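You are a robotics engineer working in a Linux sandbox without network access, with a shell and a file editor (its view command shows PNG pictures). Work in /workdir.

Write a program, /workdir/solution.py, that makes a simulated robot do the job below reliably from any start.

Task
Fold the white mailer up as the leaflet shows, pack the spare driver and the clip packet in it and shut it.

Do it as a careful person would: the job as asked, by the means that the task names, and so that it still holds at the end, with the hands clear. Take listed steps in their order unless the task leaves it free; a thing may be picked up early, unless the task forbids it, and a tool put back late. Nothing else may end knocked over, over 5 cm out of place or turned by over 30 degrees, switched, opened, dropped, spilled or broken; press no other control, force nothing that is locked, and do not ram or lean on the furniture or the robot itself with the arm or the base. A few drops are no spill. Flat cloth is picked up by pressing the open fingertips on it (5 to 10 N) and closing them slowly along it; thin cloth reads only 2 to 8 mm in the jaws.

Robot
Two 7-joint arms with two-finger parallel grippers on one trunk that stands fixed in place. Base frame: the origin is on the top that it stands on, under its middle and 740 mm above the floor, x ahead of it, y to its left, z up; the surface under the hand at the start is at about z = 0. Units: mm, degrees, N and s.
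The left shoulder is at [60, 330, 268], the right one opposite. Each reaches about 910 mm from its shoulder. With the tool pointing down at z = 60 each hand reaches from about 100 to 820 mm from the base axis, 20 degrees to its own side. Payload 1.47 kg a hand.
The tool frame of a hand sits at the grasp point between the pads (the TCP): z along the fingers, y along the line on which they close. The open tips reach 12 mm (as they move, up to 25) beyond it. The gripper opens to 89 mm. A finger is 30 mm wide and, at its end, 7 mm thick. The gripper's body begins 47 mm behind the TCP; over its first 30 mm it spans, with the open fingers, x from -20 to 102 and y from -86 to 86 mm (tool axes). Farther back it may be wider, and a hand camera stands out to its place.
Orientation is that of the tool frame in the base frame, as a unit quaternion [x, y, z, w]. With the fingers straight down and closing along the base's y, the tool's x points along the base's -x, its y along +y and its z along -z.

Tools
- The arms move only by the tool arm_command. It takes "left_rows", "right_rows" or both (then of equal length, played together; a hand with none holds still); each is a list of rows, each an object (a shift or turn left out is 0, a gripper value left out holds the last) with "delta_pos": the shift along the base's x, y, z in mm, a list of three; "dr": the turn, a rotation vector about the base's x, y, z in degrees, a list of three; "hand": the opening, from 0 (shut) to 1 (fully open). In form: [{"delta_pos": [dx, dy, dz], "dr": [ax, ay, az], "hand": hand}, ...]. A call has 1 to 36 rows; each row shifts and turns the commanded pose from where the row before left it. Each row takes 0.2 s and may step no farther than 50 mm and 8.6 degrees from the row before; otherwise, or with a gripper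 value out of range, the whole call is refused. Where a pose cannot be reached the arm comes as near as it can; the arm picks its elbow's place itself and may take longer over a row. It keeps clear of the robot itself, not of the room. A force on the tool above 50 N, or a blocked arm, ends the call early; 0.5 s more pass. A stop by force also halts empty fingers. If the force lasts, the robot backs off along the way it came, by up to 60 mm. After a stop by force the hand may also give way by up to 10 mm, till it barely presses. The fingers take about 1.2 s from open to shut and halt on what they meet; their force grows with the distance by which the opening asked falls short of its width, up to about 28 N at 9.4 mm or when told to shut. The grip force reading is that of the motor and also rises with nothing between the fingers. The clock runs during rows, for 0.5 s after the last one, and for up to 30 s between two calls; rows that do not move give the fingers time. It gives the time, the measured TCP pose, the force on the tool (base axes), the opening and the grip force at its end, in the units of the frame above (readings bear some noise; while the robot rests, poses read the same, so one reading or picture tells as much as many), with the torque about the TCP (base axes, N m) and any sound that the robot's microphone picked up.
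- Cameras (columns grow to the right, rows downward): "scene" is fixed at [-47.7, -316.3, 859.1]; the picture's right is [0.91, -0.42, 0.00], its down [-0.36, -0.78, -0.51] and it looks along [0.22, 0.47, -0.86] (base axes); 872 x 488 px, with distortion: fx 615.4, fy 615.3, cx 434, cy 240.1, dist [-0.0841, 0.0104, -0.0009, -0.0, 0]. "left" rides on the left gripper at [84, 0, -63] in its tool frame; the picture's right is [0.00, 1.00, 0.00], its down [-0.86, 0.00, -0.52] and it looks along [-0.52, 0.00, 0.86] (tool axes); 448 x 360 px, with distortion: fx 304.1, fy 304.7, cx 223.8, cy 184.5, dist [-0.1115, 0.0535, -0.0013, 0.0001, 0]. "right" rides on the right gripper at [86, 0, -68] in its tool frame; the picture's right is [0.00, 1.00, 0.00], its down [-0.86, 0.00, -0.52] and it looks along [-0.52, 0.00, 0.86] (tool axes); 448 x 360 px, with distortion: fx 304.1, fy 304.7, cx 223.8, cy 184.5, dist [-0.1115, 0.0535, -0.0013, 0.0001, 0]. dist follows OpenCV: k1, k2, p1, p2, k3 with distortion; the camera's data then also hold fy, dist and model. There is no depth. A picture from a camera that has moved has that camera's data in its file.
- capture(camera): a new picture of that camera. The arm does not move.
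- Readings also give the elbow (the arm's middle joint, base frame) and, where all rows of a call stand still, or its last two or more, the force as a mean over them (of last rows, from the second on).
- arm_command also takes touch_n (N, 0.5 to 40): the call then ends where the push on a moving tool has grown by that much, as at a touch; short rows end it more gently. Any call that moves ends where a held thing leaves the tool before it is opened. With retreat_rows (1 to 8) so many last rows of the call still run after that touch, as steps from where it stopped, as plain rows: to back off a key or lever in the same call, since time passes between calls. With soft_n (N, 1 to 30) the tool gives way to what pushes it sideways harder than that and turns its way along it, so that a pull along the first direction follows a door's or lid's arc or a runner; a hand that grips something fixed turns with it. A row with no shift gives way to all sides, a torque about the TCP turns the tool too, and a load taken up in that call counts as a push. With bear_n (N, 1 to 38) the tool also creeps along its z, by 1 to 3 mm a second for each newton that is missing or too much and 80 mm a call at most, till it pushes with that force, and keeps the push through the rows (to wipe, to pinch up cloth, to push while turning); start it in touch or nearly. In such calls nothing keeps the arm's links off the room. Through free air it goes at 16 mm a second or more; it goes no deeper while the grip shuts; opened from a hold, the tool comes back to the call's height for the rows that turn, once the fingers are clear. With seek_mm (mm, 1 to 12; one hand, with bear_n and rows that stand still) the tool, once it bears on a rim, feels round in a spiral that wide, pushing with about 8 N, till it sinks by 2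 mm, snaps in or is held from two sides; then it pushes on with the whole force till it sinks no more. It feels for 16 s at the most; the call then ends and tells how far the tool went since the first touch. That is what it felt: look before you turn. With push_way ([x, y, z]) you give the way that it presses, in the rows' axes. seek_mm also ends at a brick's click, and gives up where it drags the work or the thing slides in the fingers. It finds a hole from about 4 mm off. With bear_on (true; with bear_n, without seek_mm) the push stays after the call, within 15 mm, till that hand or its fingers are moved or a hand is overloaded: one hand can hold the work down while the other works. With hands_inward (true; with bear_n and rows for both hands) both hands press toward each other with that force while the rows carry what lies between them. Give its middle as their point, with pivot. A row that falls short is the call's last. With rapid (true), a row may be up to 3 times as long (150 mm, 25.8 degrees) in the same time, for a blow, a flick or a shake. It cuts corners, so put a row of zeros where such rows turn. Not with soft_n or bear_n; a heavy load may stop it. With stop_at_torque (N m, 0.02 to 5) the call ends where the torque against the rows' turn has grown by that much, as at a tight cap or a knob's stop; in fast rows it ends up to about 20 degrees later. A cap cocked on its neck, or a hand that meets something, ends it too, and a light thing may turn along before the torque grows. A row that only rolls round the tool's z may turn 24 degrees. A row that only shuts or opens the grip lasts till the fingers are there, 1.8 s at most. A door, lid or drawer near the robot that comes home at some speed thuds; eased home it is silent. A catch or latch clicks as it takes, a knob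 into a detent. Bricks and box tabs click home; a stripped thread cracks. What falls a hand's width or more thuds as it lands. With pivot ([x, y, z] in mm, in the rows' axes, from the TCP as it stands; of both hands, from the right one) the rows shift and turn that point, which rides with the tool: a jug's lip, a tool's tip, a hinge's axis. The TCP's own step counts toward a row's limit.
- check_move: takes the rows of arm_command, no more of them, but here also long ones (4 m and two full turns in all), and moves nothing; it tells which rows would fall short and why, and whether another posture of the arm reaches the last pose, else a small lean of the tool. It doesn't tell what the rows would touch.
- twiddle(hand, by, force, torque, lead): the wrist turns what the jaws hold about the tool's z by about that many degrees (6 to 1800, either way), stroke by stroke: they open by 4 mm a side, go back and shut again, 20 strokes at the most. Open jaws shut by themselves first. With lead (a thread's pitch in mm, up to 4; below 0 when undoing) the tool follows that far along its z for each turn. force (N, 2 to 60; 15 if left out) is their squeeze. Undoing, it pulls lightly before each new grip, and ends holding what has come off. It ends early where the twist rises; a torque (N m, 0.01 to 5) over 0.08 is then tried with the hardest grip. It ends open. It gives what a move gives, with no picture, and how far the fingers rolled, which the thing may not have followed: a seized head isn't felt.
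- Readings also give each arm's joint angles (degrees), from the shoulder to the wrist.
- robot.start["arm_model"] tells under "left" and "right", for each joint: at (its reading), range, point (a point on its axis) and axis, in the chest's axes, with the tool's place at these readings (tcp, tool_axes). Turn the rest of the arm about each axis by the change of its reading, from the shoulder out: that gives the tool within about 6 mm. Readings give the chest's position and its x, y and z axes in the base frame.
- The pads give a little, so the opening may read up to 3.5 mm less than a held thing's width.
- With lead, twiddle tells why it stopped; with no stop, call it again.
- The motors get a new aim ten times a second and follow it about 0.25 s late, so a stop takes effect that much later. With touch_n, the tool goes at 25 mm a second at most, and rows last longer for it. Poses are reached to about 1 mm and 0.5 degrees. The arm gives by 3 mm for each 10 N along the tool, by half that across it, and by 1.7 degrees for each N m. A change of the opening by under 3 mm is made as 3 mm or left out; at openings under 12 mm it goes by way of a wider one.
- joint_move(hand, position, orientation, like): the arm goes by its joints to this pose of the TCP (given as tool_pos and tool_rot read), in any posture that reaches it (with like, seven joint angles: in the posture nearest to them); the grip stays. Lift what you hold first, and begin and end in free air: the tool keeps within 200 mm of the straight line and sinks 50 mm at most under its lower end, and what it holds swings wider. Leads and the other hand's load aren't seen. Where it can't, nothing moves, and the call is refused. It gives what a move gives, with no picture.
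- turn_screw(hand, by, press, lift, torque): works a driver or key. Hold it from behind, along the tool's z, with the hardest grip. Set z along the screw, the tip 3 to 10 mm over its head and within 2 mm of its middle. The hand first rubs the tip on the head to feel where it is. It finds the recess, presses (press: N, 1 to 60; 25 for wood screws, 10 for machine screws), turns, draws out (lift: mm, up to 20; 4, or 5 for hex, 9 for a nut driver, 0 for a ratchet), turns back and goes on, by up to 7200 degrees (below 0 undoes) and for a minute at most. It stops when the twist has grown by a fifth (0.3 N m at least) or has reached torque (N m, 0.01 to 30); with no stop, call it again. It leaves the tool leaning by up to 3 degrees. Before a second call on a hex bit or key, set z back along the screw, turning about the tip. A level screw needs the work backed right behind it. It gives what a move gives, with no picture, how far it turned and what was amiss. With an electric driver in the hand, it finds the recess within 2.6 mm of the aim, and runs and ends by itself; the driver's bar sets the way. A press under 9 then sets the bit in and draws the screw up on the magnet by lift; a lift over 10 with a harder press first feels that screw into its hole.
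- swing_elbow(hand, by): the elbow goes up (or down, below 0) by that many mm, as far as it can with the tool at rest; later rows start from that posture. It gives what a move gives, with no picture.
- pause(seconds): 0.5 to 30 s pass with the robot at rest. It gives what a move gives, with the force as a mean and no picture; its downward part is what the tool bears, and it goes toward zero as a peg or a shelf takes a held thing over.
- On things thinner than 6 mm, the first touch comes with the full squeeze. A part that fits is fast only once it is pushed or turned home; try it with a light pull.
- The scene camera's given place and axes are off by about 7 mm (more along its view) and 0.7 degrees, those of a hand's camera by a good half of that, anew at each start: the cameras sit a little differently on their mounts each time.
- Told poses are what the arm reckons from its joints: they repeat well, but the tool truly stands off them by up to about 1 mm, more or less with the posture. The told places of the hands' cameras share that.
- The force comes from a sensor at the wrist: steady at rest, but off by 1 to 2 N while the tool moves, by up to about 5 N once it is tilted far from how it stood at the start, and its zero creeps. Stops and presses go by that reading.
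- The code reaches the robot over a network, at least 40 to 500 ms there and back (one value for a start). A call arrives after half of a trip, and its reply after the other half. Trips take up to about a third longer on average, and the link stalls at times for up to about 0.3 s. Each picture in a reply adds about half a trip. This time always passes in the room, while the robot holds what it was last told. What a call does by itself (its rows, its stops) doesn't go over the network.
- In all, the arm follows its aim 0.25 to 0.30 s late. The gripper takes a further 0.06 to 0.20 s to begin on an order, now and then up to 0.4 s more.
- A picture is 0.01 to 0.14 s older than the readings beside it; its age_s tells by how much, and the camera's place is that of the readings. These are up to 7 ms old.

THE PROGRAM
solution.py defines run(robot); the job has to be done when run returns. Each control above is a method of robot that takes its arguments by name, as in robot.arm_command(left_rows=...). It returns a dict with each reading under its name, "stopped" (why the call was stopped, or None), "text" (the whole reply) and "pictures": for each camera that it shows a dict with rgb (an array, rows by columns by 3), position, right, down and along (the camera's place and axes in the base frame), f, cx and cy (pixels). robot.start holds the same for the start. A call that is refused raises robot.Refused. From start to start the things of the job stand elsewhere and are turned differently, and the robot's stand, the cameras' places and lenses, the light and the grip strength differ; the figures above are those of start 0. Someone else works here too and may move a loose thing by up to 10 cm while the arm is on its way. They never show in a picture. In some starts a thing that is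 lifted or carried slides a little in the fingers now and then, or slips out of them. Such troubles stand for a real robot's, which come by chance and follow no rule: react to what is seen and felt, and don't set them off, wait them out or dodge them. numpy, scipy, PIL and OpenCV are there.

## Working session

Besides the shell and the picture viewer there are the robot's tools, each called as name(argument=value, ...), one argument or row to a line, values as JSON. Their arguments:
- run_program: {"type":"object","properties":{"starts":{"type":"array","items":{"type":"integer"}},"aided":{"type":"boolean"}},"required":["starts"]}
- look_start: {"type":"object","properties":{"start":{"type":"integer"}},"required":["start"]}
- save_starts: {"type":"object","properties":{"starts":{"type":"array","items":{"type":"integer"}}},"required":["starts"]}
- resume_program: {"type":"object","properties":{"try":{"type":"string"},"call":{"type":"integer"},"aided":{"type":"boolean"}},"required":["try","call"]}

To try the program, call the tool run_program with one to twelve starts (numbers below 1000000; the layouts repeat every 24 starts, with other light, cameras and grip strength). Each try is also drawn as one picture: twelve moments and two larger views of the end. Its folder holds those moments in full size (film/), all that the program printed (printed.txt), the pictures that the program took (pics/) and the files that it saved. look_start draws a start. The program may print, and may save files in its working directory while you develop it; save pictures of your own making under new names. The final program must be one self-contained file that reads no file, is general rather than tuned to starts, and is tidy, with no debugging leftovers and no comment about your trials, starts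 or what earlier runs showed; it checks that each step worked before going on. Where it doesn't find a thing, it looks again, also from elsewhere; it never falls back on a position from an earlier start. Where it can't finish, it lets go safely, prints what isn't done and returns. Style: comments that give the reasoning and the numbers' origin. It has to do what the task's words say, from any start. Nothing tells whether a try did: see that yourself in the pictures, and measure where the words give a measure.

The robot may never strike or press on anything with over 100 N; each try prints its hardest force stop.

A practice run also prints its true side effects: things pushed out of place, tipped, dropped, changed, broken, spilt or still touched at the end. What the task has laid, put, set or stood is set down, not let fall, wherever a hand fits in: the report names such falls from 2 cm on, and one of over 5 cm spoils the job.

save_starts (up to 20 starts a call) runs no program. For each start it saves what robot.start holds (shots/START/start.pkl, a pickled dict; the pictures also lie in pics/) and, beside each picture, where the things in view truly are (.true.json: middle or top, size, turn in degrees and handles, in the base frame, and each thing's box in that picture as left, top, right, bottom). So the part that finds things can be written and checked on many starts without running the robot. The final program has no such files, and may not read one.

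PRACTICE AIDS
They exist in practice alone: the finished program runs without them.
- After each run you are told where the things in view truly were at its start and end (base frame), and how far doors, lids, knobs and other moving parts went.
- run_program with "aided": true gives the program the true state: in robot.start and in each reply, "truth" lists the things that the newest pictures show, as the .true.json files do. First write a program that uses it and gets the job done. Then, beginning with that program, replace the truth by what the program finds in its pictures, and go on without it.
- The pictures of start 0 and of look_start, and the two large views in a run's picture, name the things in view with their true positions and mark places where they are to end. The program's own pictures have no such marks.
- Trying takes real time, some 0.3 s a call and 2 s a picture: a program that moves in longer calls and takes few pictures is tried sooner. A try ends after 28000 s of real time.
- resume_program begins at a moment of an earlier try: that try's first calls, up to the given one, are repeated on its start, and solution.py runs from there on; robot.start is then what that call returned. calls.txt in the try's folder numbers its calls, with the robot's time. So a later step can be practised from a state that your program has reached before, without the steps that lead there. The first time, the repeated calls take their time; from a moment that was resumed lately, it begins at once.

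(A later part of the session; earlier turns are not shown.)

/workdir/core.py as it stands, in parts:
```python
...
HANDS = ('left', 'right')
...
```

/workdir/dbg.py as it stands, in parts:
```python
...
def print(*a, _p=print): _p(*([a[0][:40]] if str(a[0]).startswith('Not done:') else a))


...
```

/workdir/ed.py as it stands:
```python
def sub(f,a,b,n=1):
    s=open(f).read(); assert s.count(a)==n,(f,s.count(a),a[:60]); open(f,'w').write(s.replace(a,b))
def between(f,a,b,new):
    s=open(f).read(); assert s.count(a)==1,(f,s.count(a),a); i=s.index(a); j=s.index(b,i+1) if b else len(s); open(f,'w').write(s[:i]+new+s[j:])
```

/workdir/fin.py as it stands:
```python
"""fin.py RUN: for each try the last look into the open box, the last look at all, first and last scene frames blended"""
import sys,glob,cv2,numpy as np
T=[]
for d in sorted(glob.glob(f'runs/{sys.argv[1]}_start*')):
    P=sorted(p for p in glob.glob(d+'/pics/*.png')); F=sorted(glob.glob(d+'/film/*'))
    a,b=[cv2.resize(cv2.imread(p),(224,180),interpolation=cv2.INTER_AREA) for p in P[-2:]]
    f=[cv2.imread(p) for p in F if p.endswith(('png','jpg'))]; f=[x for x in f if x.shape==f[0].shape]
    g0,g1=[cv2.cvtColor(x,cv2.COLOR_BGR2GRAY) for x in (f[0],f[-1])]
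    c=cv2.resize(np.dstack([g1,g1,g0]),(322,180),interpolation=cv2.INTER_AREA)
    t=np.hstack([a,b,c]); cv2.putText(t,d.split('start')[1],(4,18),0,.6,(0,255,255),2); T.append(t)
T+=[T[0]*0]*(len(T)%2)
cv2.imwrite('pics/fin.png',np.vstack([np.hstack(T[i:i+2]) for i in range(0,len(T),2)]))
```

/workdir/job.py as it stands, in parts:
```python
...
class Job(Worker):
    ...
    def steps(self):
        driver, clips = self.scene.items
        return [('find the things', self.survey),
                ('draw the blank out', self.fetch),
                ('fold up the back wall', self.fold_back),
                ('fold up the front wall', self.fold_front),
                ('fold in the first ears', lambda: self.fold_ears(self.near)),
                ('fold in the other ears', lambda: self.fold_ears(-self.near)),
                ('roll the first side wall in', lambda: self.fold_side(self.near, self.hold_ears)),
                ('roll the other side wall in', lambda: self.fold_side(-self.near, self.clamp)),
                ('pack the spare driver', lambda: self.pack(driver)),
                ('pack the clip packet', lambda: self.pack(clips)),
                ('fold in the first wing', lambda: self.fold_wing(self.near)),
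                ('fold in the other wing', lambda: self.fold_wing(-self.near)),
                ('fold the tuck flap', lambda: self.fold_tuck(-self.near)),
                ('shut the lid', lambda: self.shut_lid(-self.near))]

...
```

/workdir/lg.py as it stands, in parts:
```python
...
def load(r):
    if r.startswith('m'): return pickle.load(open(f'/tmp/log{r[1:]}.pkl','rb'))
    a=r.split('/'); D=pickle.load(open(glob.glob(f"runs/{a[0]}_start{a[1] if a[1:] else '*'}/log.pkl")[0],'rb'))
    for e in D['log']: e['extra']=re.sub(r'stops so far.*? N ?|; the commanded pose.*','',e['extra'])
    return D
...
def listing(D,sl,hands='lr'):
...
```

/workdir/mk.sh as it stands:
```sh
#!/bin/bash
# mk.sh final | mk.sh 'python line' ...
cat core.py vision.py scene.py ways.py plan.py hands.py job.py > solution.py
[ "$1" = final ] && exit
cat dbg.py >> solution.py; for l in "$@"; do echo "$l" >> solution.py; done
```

```bash
cd /workdir && export OMP_NUM_THREADS=1 OPENBLAS_NUM_THREADS=1 PYTHONPATH=$PYTHONPATH:. && python - <<'EOF' | cut -c1-200
from lg import *
D=load('065/163'); I=[k for k,e in enumerate(D['log']) if 'stopped' in e['extra'] and 'as was asked' not in e['extra'] and 'left the tool' not in e['extra']]
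for i in I: listing(D,slice(i-3,i+2))
D=load('065/164'); listing(D,slice(256,281))
EOF
cat ear.py
```

```text
286 press_wall/sink L(-80 23 16)f(-7 -3 30)w10 R(80 6 20)f(-1 0 0)w14 
287 L(-80 23 16)f(-6 -2 34)w10 R(80 6 20)f(-1 0 1)w14 
288 L(-80 23 15)f(-8 -4 39)w10 R(80 6 20)f(-1 1 0)w14 
289 press_wall/wait L(-80 21 15)f(-2 -1 6)w10 R(80 6 19)f(-1 1 0)w14 stopped (left hand): the force on the tool passed its limit at 50 N (the readings are from after the stop)
290 latch/press_wall L(-80 21 27)f(0 0 0)w10 R(80 5 19)f(-1 0 0)w14 wm=302 -19 14 -91 1 
257 swing/swing R(51 -49 37)f(0 0 0)w3 
258 hover/grip R(50 -49 37)f(0 0 0)w3 
259 picture
260 swing/swing R(50 -49 37)f(0 0 0)w3 
261 hold_front/drag R(51 -49 37)f(0 0 0)w3 wm=307 19 2 -90 1 
262 hover/grip R(50 -49 37)f(0 0 0)w3 
263 swing/swing R(50 -49 37)f(0 0 0)w3 
264 picture
265 fold_side/hold_ears L(-82 32 85)f(0 0 0)w30 R(50 -49 37)f(0 0 0)w3 
266 L(-82 32 29)f(-1 0 0)w30 R(50 -49 37)f(0 0 0)w3 
267 pinch/grip L(-80 31 29)f(2 -1 0)w3 R(51 -49 37)f(-3 2 0)w3 lbe=90 
268 fold_side/hold_ears L(-80 24 22)f(0 -1 17)w3 R(50 -49 36)f(-2 0 0)w3 bw=81 
269 hold_ears/wait L(-80 23 22)f(0 0 14)w3 R(50 -50 36)f(-1 0 0)w3 
270 hold_ears/grip L(-80 24 21)f(-1 0 0)w30 R(51 -49 37)f(0 0 0)w3 lbe=72 bw=79 
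271 fold_side/hold_ears L(-81 28 29)f(-1 0 0)w30 R(51 -49 37)f(0 0 0)w3 
272 L(-81 2 27)f(-1 0 0)w30 R(51 -49 37)f(0 0 0)w3 
273 end/grip L(-81 1 27)f(-1 0 0)w30 R(51 -50 36)f(0 0 0)w30 fw=79 
274 rise/end L(-81 1 27)f(-1 0 0)w30 R(150 -63 110)f(0 0 0)w30 
275 hover/rise L(-81 1 27)f(-1 0 0)w30 
276 swing/swing L(-81 1 27)f(-1 0 0)w30 
277 hover/grip L(-81 1 27)f(0 0 0)w30 
278 hold_ears/grip L(-81 0 27)f(0 0 1)w3 lbe=88 lfe=88 
279 hold_ears/sink L(-80 0 27)f(-2 -2 8)w3 
280 L(-79 0 27)f(-2 -4 14)w3 lbe=90 lfe=91 
281 L(-78 0 27)f(-1 -6 20)w3 lbe=92 
from lg import *
for r in sys.argv[1:]:
    L=load(r)['log']
    for i,e in enumerate(L):
        if e['where'].endswith('hold_ears/wait'):
            h=min(HANDS,key=lambda h:e['aim'][h][2]); j=i
            while j<i+6 or 'hold_ears' in L[j]['where']: j+=1
            print(r,i,'fe',*['%.0f'%x['truth'][h+' front ear'] for x in L[i-3:i+5]],'be',*['%.0f'%x['truth'][h+' back ear'] for x in L[i-3:i+5:2]],'bw',*['%.0f'%x['truth']['back wall'] for x in (L[i-3],L[i],L[i+3],L[j-1])],'fw %.1f'%L[j-1]['truth']['front wall'],'maxF %.0f n %d'%(max(x['r'][h+'_contact_force'][2] for x in L[i+3:j] if 'time' in x['r'] and h+'_contact_force' in x['r']),j-i))
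```

```bash
cd /workdir && export OMP_NUM_THREADS=1 OPENBLAS_NUM_THREADS=1 PYTHONPATH=$PYTHONPATH:. && cat > eb.py <<'EOF'
from lg import *
o=[]
for r in sys.argv[1:]:
    D=load(r); W=[e for e in D['log'] if e['where'].endswith('fold_ears/wait')][1::2]; K=[l for l in D['looks'] if len(l.get('creases',()))==3 and 'fold_ears' in l['where']]
    for e,l in zip(W,K):
        h=min(HANDS,key=lambda h:e['aim'][h][2]); T=e['truth']
        o.append((round(T[h+' back ear']),round(T['back wall']),round(np.linalg.norm(e['r'][h+'_contact_force'])),round(l['truth'][h+' back ear']),round(l['got'][1][l['creases'][2]]),round(l['truth'][h+' front ear']),round(l['got'][1][l['creases'][1]]),r))
o.sort(); print(len(o)); [print(x) for x in o[:4]+o[len(o)//2:len(o)//2+2]+o[-2:]]
print('seen back ear',np.percentile([x[4] for x in o],[0,10,50,90,100]))
EOF
python eb.py $(ls -d runs/054_* runs/059_* runs/060_* runs/061_* runs/064_* runs/065_* | sed 's#runs/##; s#_start#/#' | grep -v /41); python - <<'EOF'
from lg import *
I=[]
for r in ('065/164','065/167'):
    l=[l for l in load(r)['looks'] if len(l.get('creases',()))==3][1]
    I.append(cv2.resize(cv2.imdecode(l['pic']['rgb'],1)[40:300,100:360,::-1],None,fx=2,fy=2,interpolation=cv2.INTER_CUBIC))
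cv2.imwrite('pics/e.png',np.hstack(I))
EOF
```

```text
92
(125, 73, 10, 72, 85, 93, 93, '065/164')
(147, 65, 3, 84, 84, 92, 92, '054/134')
(147, 65, 3, 84, 84, 94, 93, '060/62')
(147, 66, 3, 84, 84, 94, 93, '061/62')
(152, 62, 1, 87, 86, 91, 90, '065/162')
(152, 62, 1, 87, 86, 91, 91, '064/156')
(153, 62, 2, 87, 87, 91, 91, '060/131')
(154, 61, 1, 89, 88, 92, 91, '060/141')
seen back ear [84. 85. 86. 87. 88.]
```

View /workdir/pics/e.png

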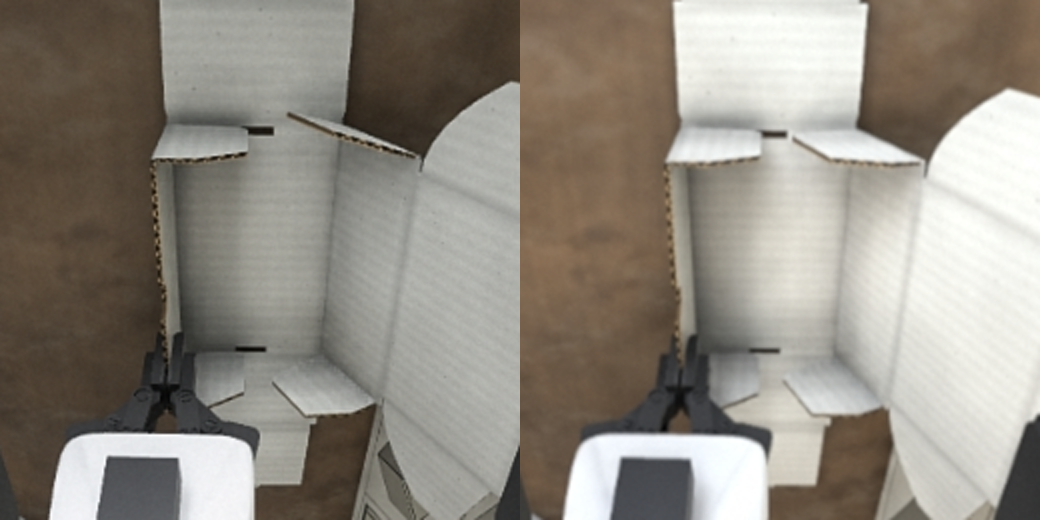

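```bash
cd /workdir && export PYTHONPATH=$PYTHONPATH:. && python - <<'EOF'
from ed import *
sub('job.py',"('find the things', self.survey)","('plan the work', self.survey)")
EOF
./mk.sh final && python -c "import solution" && awk 'length>120{print FILENAME":"FNR": "length}' solution.py; grep -n -i -E "DEV|truth|pickle|open\(|trial|debug|\bruns?\b|layout" solution.py | head; md5sum solution.py; cp solution.py old/final_v8.py
```

```text
122:    """A frame on the table. With mirror -1 its x runs the other way, so one motion serves both sides."""
2154:def run(robot):
952f7d3b243d09c8e7c523f6fc5ba56f  solution.py
```

run_program(
  starts=[264,265,266,267,268,269,270,271],
)

```text
start 264: the program ran to its end; ended at 928 s after 502 calls; force stops 0; side effects: none; picture: runs/066_start264/film.png
truly, at the start (base frame, mm): white mailer middle [70.0, 152.0, 2.0], turned -85.0 degrees; spare driver middle [203.0, 370.0, 11.0], turned -82.0 degrees; white mailer inside top [74.0, 152.0, 3.0], turned -85.0 degrees; clip packet middle [217.0, -117.0, 9.0], turned -59.0 degrees; leaflet middle [486.0, 128.0, 133.0], turned -81.0 degrees; white mailer tuck flap middle [304.0, 173.0, 2.0], turned to -0.0 degrees (shut 90.0, open 0.0); white mailer right lid wing middle [237.0, 72.0, 2.0], turned to 0.0 degrees (shut 90.0, open 0.0); white mailer lid middle [229.0, 167.0, 2.0], turned to -0.0 degrees (shut 90.0, open 0.0); white mailer right back ear middle [158.0, 58.0, 2.0], turned to 0.0 degrees (shut 90.0, open 0.0); white mailer left lid wing middle [220.0, 261.0, 2.0], turned to 0.0 degrees (shut 90.0, open 0.0); white mailer back wall middle [150.0, 159.0, 2.0], turned to -0.0 degrees (shut 90.0, open 0.0)
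truly, at the end (base frame, mm): white mailer middle [297.0, 19.0, 2.0], turned -92.0 degrees; spare driver middle [299.0, 52.0, 14.0], turned -3.0 degrees; white mailer inside top [301.0, 19.0, 3.0], turned -92.0 degrees; clip packet middle [299.0, -8.0, 12.0], turned -2.0 degrees
truly, parts that move: white mailer tuck flap turns from 90 (shut) to 0 (open) degrees: -0 at the start, -33.8 to 121.4 on the way, 88.1 at the end; white mailer right lid wing turns from 90 (shut) to 0 (open) degrees: 0 at the start, -1.4 to 93 on the way, 92.9 at the end; white mailer lid turns from 90 (shut) to 0 (open) degrees: -0 at the start, -13.5 to 91.5 on the way, 91.5 at the end; white mailer right back ear turns from 90 (shut) to 0 (open) degrees: 0 at the start, -1.3 to 152 on the way, 89.4 at the end; white mailer left lid wing turns from 90 (shut) to 0 (open) degrees: 0 at the start, -1.4 to 93 on the way, 92.7 at the end; white mailer back wall turns from 90 (shut) to 0 (open) degrees: -0 at the start, -0 to 136.3 on the way, 91.2 at the end; white mailer right inner wall turns from 90 (shut) to 0 (open) degrees: -0 at the start, -0 to 125.2 on the way, 88.8 at the end; white mailer right wall top turns from 90 (shut) to 0 (open) degrees: -0 at the start, -0 to 94.7 on the way, 90.6 at the end
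The mailer is packed and shut.

start 265: the program ran to its end; ended at 1005 s after 523 calls; force stops 0; side effects: none; picture: runs/066_start265/film.png
truly, at the start (base frame, mm): white mailer middle [65.0, -166.0, 2.0], turned -73.0 degrees; spare driver middle [215.0, 92.0, 11.0], turned -110.0 degrees; white mailer inside top [69.0, -165.0, 3.0], turned -73.0 degrees; clip packet middle [149.0, -590.0, 9.0], turned 127.0 degrees; white mailer tuck flap middle [290.0, -98.0, 2.0], turned to -0.0 degrees (shut 90.0, open 0.0); leaflet middle [499.0, -290.0, 133.0], turned -94.0 degrees; white mailer lid middle [218.0, -120.0, 2.0], turned to -0.0 degrees (shut 90.0, open 0.0); white mailer left lid wing middle [190.0, -29.0, 2.0], turned to 0.0 degrees (shut 90.0, open 0.0); white mailer right lid wing middle [245.0, -211.0, 2.0], turned to 0.0 degrees (shut 90.0, open 0.0); white mailer back wall middle [142.0, -143.0, 2.0], turned to -0.0 degrees (shut 90.0, open 0.0); white mailer left back ear middle [111.0, -46.0, 2.0], turned to 0.0 degrees (shut 90.0, open 0.0); white mailer right back ear middle [170.0, -240.0, 2.0], turned to 0.0 degrees (shut 90.0, open 0.0)
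truly, at the end (base frame, mm): leaflet middle [499.0, -290.0, 133.0], turned -94.0 degrees
truly, parts that move: white mailer tuck flap turns from 90 (shut) to 0 (open) degrees: -0 at the start, -33.4 to 120.7 on the way, 88.1 at the end; white mailer lid turns from 90 (shut) to 0 (open) degrees: -0 at the start, -13.2 to 91.5 on the way, 91.5 at the end; white mailer left lid wing turns from 90 (shut) to 0 (open) degrees: 0 at the start, -1.5 to 92.7 on the way, 92.5 at the end; white mailer right lid wing turns from 90 (shut) to 0 (open) degrees: 0 at the start, -1.4 to 93 on the way, 92.7 at the end; white mailer back wall turns from 90 (shut) to 0 (open) degrees: -0 at the start, -0 to 136.3 on the way, 91.2 at the end; white mailer left back ear turns from 90 (shut) to 0 (open) degrees: 0 at the start, -2.3 to 153 on the way, 89.4 at the end; white mailer right back ear turns from 90 (shut) to 0 (open) degrees: 0 at the start, -1.3 to 151.1 on the way, 89.4 at the end; white mailer right inner wall turns from 90 (shut) to 0 (open) degrees: -0 at the start, -0 to 127 on the way, 90.6 at the end
Could not pack the clip packet: the clip packet has been moved.
The mailer is packed and shut.

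start 266: the program ran to its end; ended at 864 s after 481 calls; force stops 0; side effects: none; picture: runs/066_start266/film.png
truly, at the start (base frame, mm): white mailer middle [63.0, 157.0, 2.0], turned -96.0 degrees; spare driver middle [256.0, 322.0, 11.0], turned 6.0 degrees; white mailer inside top [67.0, 156.0, 3.0], turned -96.0 degrees; clip packet middle [75.0, -150.0, 9.0], turned -78.0 degrees; leaflet middle [511.0, 124.0, 133.0], turned -85.0 degrees; white mailer tuck flap middle [296.0, 133.0, 2.0], turned to -0.0 degrees (shut 90.0, open 0.0); white mailer right lid wing middle [212.0, 46.0, 2.0], turned to 0.0 degrees (shut 90.0, open 0.0); white mailer lid middle [222.0, 141.0, 2.0], turned to -0.0 degrees (shut 90.0, open 0.0); white mailer left lid wing middle [231.0, 235.0, 2.0], turned to 0.0 degrees (shut 90.0, open 0.0)
truly, at the end (base frame, mm): white mailer middle [304.0, 18.0, 2.0], turned -91.0 degrees; spare driver middle [307.0, 50.0, 14.0], turned 178.0 degrees; white mailer inside top [308.0, 17.0, 3.0], turned -91.0 degrees; clip packet middle [306.0, -10.0, 12.0], turned -1.0 degrees
truly, parts that move: white mailer tuck flap turns from 90 (shut) to 0 (open) degrees: -0 at the start, -34.3 to 121 on the way, 88.1 at the end; white mailer right lid wing turns from 90 (shut) to 0 (open) degrees: 0 at the start, -1.5 to 92.9 on the way, 92.7 at the end; white mailer lid turns from 90 (shut) to 0 (open) degrees: -0 at the start, -13.7 to 91.5 on the way, 91.5 at the end; white mailer left lid wing turns from 90 (shut) to 0 (open) degrees: 0 at the start, -1.2 to 94.2 on the way, 93.9 at the end; white mailer left inner wall turns from 90 (shut) to 0 (open) degrees: -0 at the start, -0 to 127.5 on the way,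 90.3 at the end; white mailer right back ear turns from 90 (shut) to 0 (open) degrees: 0 at the start, -2.8 to 152.4 on the way, 89.4 at the end; white mailer right inner wall turns from 90 (shut) to 0 (open) degrees: -0 at the start, -0 to 128.7 on the way, 88.6 at the end; white mailer right outer wall turns from 90 (shut) to 0 (open) degrees: -0 at the start, -5.8 to 90.5 on the way, 89.6 at the end
The mailer is packed and shut.

start 267: the program ran to its end; ended at 1053 s after 502 calls; force stops 1, the hardest at 50 N; side effects: none; picture: runs/066_start267/film.png
truly, at the start (base frame, mm): white mailer middle [50.0, -172.0, 2.0], turned -76.0 degrees; spare driver middle [206.0, 195.0, 11.0], turned 35.0 degrees; white mailer inside top [54.0, -171.0, 3.0], turned -76.0 degrees; clip packet middle [165.0, -449.0, 9.0], turned -154.0 degrees; leaflet middle [493.0, -214.0, 133.0], turned -91.0 degrees; white mailer left lid wing middle [181.0, -41.0, 2.0], turned to 0.0 degrees (shut 90.0, open 0.0); white mailer lid middle [204.0, -133.0, 2.0], turned to -0.0 degrees (shut 90.0, open 0.0)
truly, at the end (base frame, mm): leaflet middle [493.0, -214.0, 133.0], turned -91.0 degrees
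truly, parts that move: white mailer left lid wing turns from 90 (shut) to 0 (open) degrees: 0 at the start, -1.5 to 93 on the way, 92.9 at the end; white mailer lid turns from 90 (shut) to 0 (open) degrees: -0 at the start, -13 to 91.5 on the way, 91.5 at the end; white mailer right inner wall turns from 90 (shut) to 0 (open) degrees: -0 at the start, -0 to 127.8 on the way, 91.2 at the end; white mailer right wall top turns from 90 (shut) to 0 (open) degrees: -0 at the start, -0.6 to 94.6 on the way, 87.8 at the end; white mailer right lid wing turns from 90 (shut) to 0 (open) degrees: 0 at the start, -1.4 to 93.4 on the way, 93.1 at the end; white mailer back wall turns from 90 (shut) to 0 (open) degrees: -0 at the start, -0 to 136.4 on the way, 91.2 at the end; white mailer right back ear turns from 90 (shut) to 0 (open) degrees: 0 at the start, -2.6 to 152.5 on the way, 89.4 at the end; white mailer left back ear turns from 90 (shut) to 0 (open) degrees: 0 at the start, -1.3 to 152.9 on the way, 89.4 at the end
The mailer is packed and shut.

start 268: the program ran to its end; ended at 1051 s after 546 calls; force stops 0; side effects: none; picture: runs/066_start268/film.png
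truly, at the start (base frame, mm): white mailer middle [140.0, 155.0, 2.0], turned -116.0 degrees; spare driver middle [107.0, 522.0, 11.0], turned -35.0 degrees; white mailer inside top [143.0, 153.0, 3.0], turned -116.0 degrees; clip packet middle [72.0, -152.0, 9.0], turned -141.0 degrees; leaflet middle [493.0, 230.0, 133.0], turned -84.0 degrees; white mailer tuck flap middle [351.0, 52.0, 2.0], turned to -0.0 degrees (shut 90.0, open 0.0); white mailer lid middle [283.0, 85.0, 2.0], turned to -0.0 degrees (shut 90.0, open 0.0); white mailer left lid wing middle [324.0, 171.0, 2.0], turned to 0.0 degrees (shut 90.0, open 0.0); white mailer right lid wing middle [242.0, 0.0, 2.0], turned to 0.0 degrees (shut 90.0, open 0.0); white mailer back wall middle [212.0, 120.0, 2.0], turned to -0.0 degrees (shut 90.0, open 0.0); white mailer left back ear middle [255.0, 211.0, 2.0], turned to 0.0 degrees (shut 90.0, open 0.0); white mailer right back ear middle [167.0, 29.0, 2.0], turned to 0.0 degrees (shut 90.0, open 0.0)
truly, at the end (base frame, mm): white mailer middle [299.0, 19.0, 2.0], turned -92.0 degrees; spare driver middle [304.0, 52.0, 14.0], turned 177.0 degrees; white mailer inside top [303.0, 19.0, 3.0], turned -92.0 degrees; clip packet middle [301.0, -8.0, 12.0], turned -2.0 degrees; leaflet middle [493.0, 230.0, 133.0], turned -84.0 degrees
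truly, parts that move: white mailer tuck flap turns from 90 (shut) to 0 (open) degrees: -0 at the start, -34.2 to 121.9 on the way, 88.1 at the end; white mailer lid turns from 90 (shut) to 0 (open) degrees: -0 at the start, -13.7 to 91.5 on the way, 91.5 at the end; white mailer left lid wing turns from 90 (shut) to 0 (open) degrees: 0 at the start, -1.3 to 93.6 on the way, 93.3 at the end; white mailer right lid wing turns from 90 (shut) to 0 (open) degrees: 0 at the start, -1.4 to 93.7 on the way, 93.5 at the end; white mailer back wall turns from 90 (shut) to 0 (open) degrees: -0 at the start, -0 to 136.7 on the way, 91.2 at the end; white mailer left back ear turns from 90 (shut) to 0 (open) degrees: 0 at the start, -1.2 to 152.7 on the way, 89.4 at the end; white mailer right back ear turns from 90 (shut) to 0 (open) degrees: 0 at the start, -2.9 to 151.8 on the way, 89.4 at the end; white mailer left inner wall turns from 90 (shut) to 0 (open) degrees: -0 at the start, -0 to 126.3 on the way, 90.7 at the end
Could not pack the spare driver: the spare driver has been moved.
Could not pack the spare driver: the spare driver is not in the jaws.
The mailer is packed and shut.

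start 269: the program ran to its end; ended at 1035 s after 495 calls; force stops 0; side effects: none; picture: runs/066_start269/film.png
truly, at the start (base frame, mm): white mailer middle [173.0, 56.0, 2.0], turned -52.0 degrees; spare driver middle [195.0, 525.0, 11.0], turned 75.0 degrees; white mailer inside top [176.0, 58.0, 3.0], turned -52.0 degrees; clip packet middle [113.0, -201.0, 9.0], turned 50.0 degrees; leaflet middle [527.0, 215.0, 133.0], turned -93.0 degrees; white mailer right lid wing middle [356.0, 79.0, 2.0], turned to 0.0 degrees (shut 90.0, open 0.0); white mailer right back ear middle [297.0, 24.0, 2.0], turned to 0.0 degrees (shut 90.0, open 0.0); white mailer lid middle [298.0, 154.0, 2.0], turned to -0.0 degrees (shut 90.0, open 0.0); white mailer tuck flap middle [358.0, 200.0, 2.0], turned to -0.0 degrees (shut 90.0, open 0.0); white mailer back wall middle [236.0, 105.0, 2.0], turned to -0.0 degrees (shut 90.0, open 0.0); white mailer right outer wall middle [243.0, -35.0, 2.0], turned to -0.0 degrees (shut 90.0, open 0.0); white mailer right wall top middle [265.0, -63.0, 2.0], turned to -0.0 degrees (shut 90.0, open 0.0); white mailer right inner wall middle [286.0, -89.0, 2.0], turned to -0.0 degrees (shut 90.0, open 0.0); white mailer left lid wing middle [240.0, 228.0, 2.0], turned to 0.0 degrees (shut 90.0, open 0.0); white mailer left back ear middle [173.0, 184.0, 2.0], turned to 0.0 degrees (shut 90.0, open 0.0); white mailer right front ear middle [173.0, -73.0, 2.0], turned to -0.0 degrees (shut 90.0, open 0.0)
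truly, at the end (base frame, mm): white mailer middle [298.0, 19.0, 2.0], turned -92.0 degrees; spare driver middle [303.0, 52.0, 14.0], turned 177.0 degrees; white mailer inside top [302.0, 19.0, 3.0], turned -92.0 degrees; clip packet middle [300.0, -9.0, 12.0], turned 178.0 degrees
truly, parts that move: white mailer right lid wing turns from 90 (shut) to 0 (open) degrees: 0 at the start, -1.5 to 93.1 on the way, 92.9 at the end; white mailer right back ear turns from 90 (shut) to 0 (open) degrees: 0 at the start, -2.6 to 152.4 on the way, 89.4 at the end; white mailer lid turns from 90 (shut) to 0 (open) degrees: -0 at the start, -13.6 to 91.5 on the way, 91.5 at the end; white mailer tuck flap turns from 90 (shut) to 0 (open) degrees: -0 at the start, -34 to 121.2 on the way, 88.1 at the end; white mailer back wall turns from 90 (shut) to 0 (open) degrees: -0 at the start, -0.1 to 136.5 on the way, 91.2 at the end; white mailer right outer wall turns from 90 (shut) to 0 (open) degrees: -0 at the start, -5.6 to 90.5 on the way, 89.6 at the end; white mailer right wall top turns from 90 (shut) to 0 (open) degrees: -0 at the start, -0.6 to 94.6 on the way, 90.7 at the end; white mailer right inner wall turns from 90 (shut) to 0 (open) degrees: -0 at the start, -0 to 124.6 on the way, 88.7 at the end
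Could not draw the blank out: the clip packet has been moved.
The mailer is packed and shut.

start 270: the program ran to its end; ended at 876 s after 489 calls; force stops 0; side effects: none; picture: runs/066_start270/film.png
truly, at the start (base frame, mm): white mailer middle [93.0, 169.0, 2.0], turned -77.0 degrees; spare driver middle [267.0, 550.0, 11.0], turned -95.0 degrees; white mailer inside top [97.0, 170.0, 3.0], turned -77.0 degrees; clip packet middle [236.0, -17.0, 9.0], turned 125.0 degrees; leaflet middle [518.0, 154.0, 133.0], turned -83.0 degrees; white mailer right lid wing middle [270.0, 112.0, 2.0], turned to 0.0 degrees (shut 90.0, open 0.0); white mailer tuck flap middle [322.0, 221.0, 2.0], turned to -0.0 degrees (shut 90.0, open 0.0); white mailer lid middle [249.0, 205.0, 2.0], turned to -0.0 degrees (shut 90.0, open 0.0); white mailer right back ear middle [193.0, 88.0, 2.0], turned to 0.0 degrees (shut 90.0, open 0.0); white mailer right inner wall middle [135.0, -10.0, 2.0], turned to -0.0 degrees (shut 90.0, open 0.0)
truly, at the end (base frame, mm): white mailer middle [298.0, 20.0, 2.0], turned -92.0 degrees; spare driver middle [302.0, 52.0, 14.0], turned -3.0 degrees; white mailer inside top [302.0, 20.0, 3.0], turned -92.0 degrees; clip packet middle [299.0, -7.0, 12.0], turned 178.0 degrees
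truly, parts that move: white mailer right lid wing turns from 90 (shut) to 0 (open) degrees: 0 at the start, -1.4 to 93.1 on the way, 92.9 at the end; white mailer tuck flap turns from 90 (shut) to 0 (open) degrees: -0 at the start, -33.6 to 126.7 on the way, 88.1 at the end; white mailer lid turns from 90 (shut) to 0 (open) degrees: -0 at the start, -13.5 to 91.5 on the way, 91.5 at the end; white mailer right back ear turns from 90 (shut) to 0 (open) degrees: 0 at the start, -2.4 to 151.4 on the way, 89.4 at the end; white mailer right inner wall turns from 90 (shut) to 0 (open) degrees: -0 at the start, -0 to 126.5 on the way, 88.8 at the end; white mailer left lid wing turns from 90 (shut) to 0 (open) degrees: 0 at the start, -1.4 to 93.5 on the way, 93.2 at the end; white mailer left back ear turns from 90 (shut) to 0 (open) degrees: 0 at the start, -1.3 to 152.3 on the way, 89.4 at the end; white mailer right wall top turns from 90 (shut) to 0 (open) degrees: -0 at the start, -0.6 to 94.6 on the way, 90.5 at the end
The mailer is packed and shut.

start 271: the program ran to its end; ended at 1236 s after 599 calls; force stops 0; side effects: none; picture: runs/066_start271/film.png
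truly, at the start (base frame, mm): white mailer middle [99.0, -165.0, 2.0], turned -111.0 degrees; spare driver middle [117.0, 139.0, 11.0], turned -139.0 degrees; white mailer inside top [103.0, -166.0, 3.0], turned -111.0 degrees; clip packet middle [191.0, -449.0, 9.0], turned 115.0 degrees; leaflet middle [478.0, -207.0, 133.0], turned -104.0 degrees; white mailer left lid wing middle [282.0, -134.0, 2.0], turned to 0.0 degrees (shut 90.0, open 0.0); white mailer left back ear middle [210.0, -99.0, 2.0], turned to 0.0 degrees (shut 90.0, open 0.0); white mailer left inner wall middle [166.0, 6.0, 2.0], turned to -0.0 degrees (shut 90.0, open 0.0); white mailer tuck flap middle [318.0, -250.0, 2.0], turned to -0.0 degrees (shut 90.0, open 0.0); white mailer left wall top middle [154.0, -25.0, 2.0], turned to -0.0 degrees (shut 90.0, open 0.0); white mailer lid middle [248.0, -223.0, 2.0], turned to -0.0 degrees (shut 90.0, open 0.0); white mailer left outer wall middle [141.0, -58.0, 2.0], turned to -0.0 degrees (shut 90.0, open 0.0); white mailer back wall middle [174.0, -194.0, 2.0], turned to -0.0 degrees (shut 90.0, open 0.0); white mailer left front ear middle [63.0, -41.0, 2.0], turned to -0.0 degrees (shut 90.0, open 0.0)
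truly, at the end (base frame, mm): leaflet middle [478.0, -207.0, 133.0], turned -104.0 degrees
truly, parts that move: white mailer left lid wing turns from 90 (shut) to 0 (open) degrees: 0 at the start, -1.5 to 92 on the way, 91.8 at the end; white mailer left back ear turns from 90 (shut) to 0 (open) degrees: 0 at the start, -3.1 to 152.3 on the way, 89.4 at the end; white mailer left inner wall turns from 90 (shut) to 0 (open) degrees: -0 at the start, -0 to 128.9 on the way, 88.6 at the end; white mailer tuck flap turns from 90 (shut) to 0 (open) degrees: -0 at the start, -34.8 to 121.4 on the way, 88.1 at the end; white mailer left wall top turns from 90 (shut) to 0 (open) degrees: -0 at the start, -5.1 to 94.7 on the way, 90.7 at the end; white mailer lid turns from 90 (shut) to 0 (open) degrees: -0 at the start, -13.3 to 91.5 on the way, 91.5 at the end; white mailer left outer wall turns from 90 (shut) to 0 (open) degrees: -0 at the start, -5.7 to 90.5 on the way, 89.6 at the end; white mailer back wall turns from 90 (shut) to 0 (open) degrees: -0 at the start, -0.2 to 136.9 on the way, 91.2 at the end
Could not pack the spare driver: stopped (left hand): the held thing left the tool; the commanded pose is now the measured one.
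Could not pack the spare driver: stopped (left hand): the held thing left the tool; the commanded pose is now the measured one.
The mailer is packed and shut.
```

```bash
cd /workdir && python fin.py 066
```

```text
(no output)
```

View /workdir/pics/fin.png

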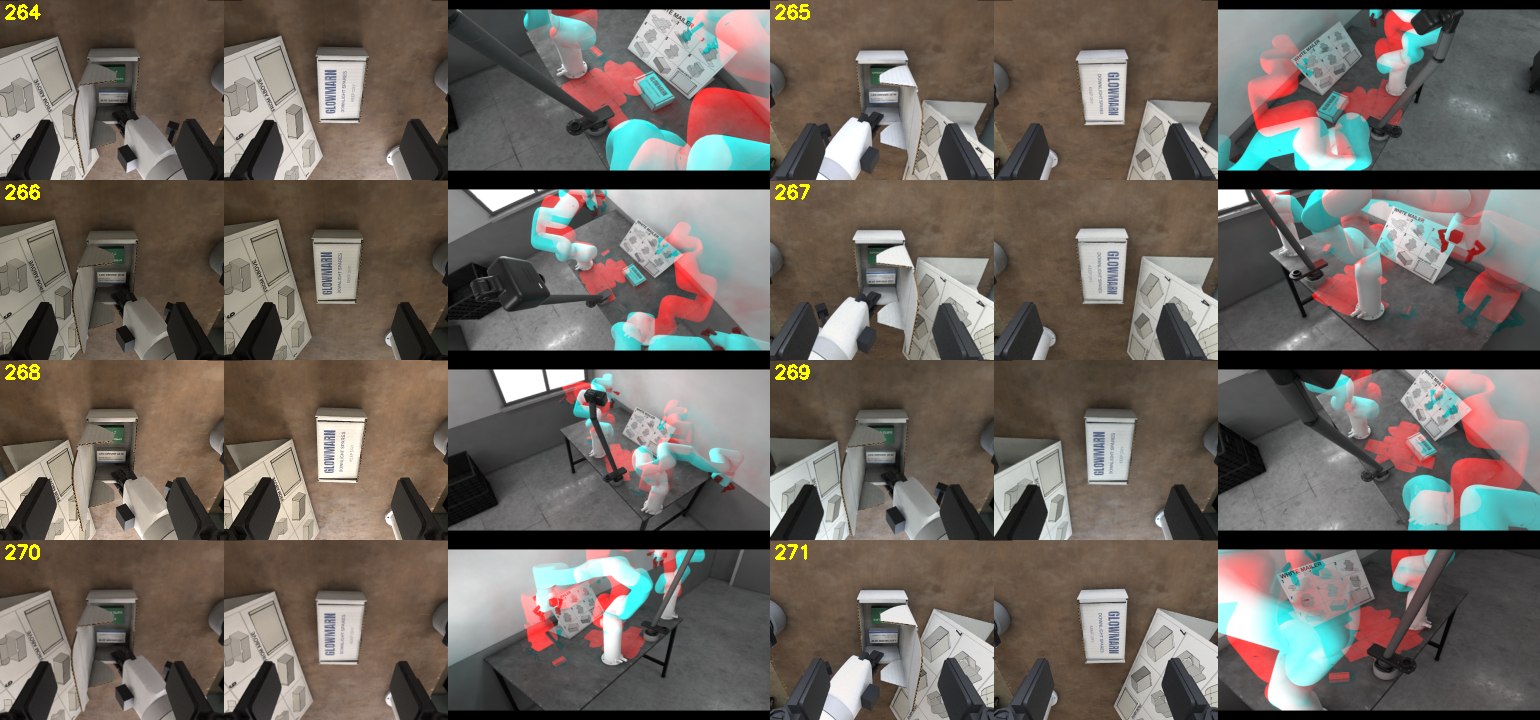

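```bash
cd /workdir && md5sum solution.py && ls runs | tail -2
```

```text
952f7d3b243d09c8e7c523f6fc5ba56f  solution.py
066_start270
066_start271
```

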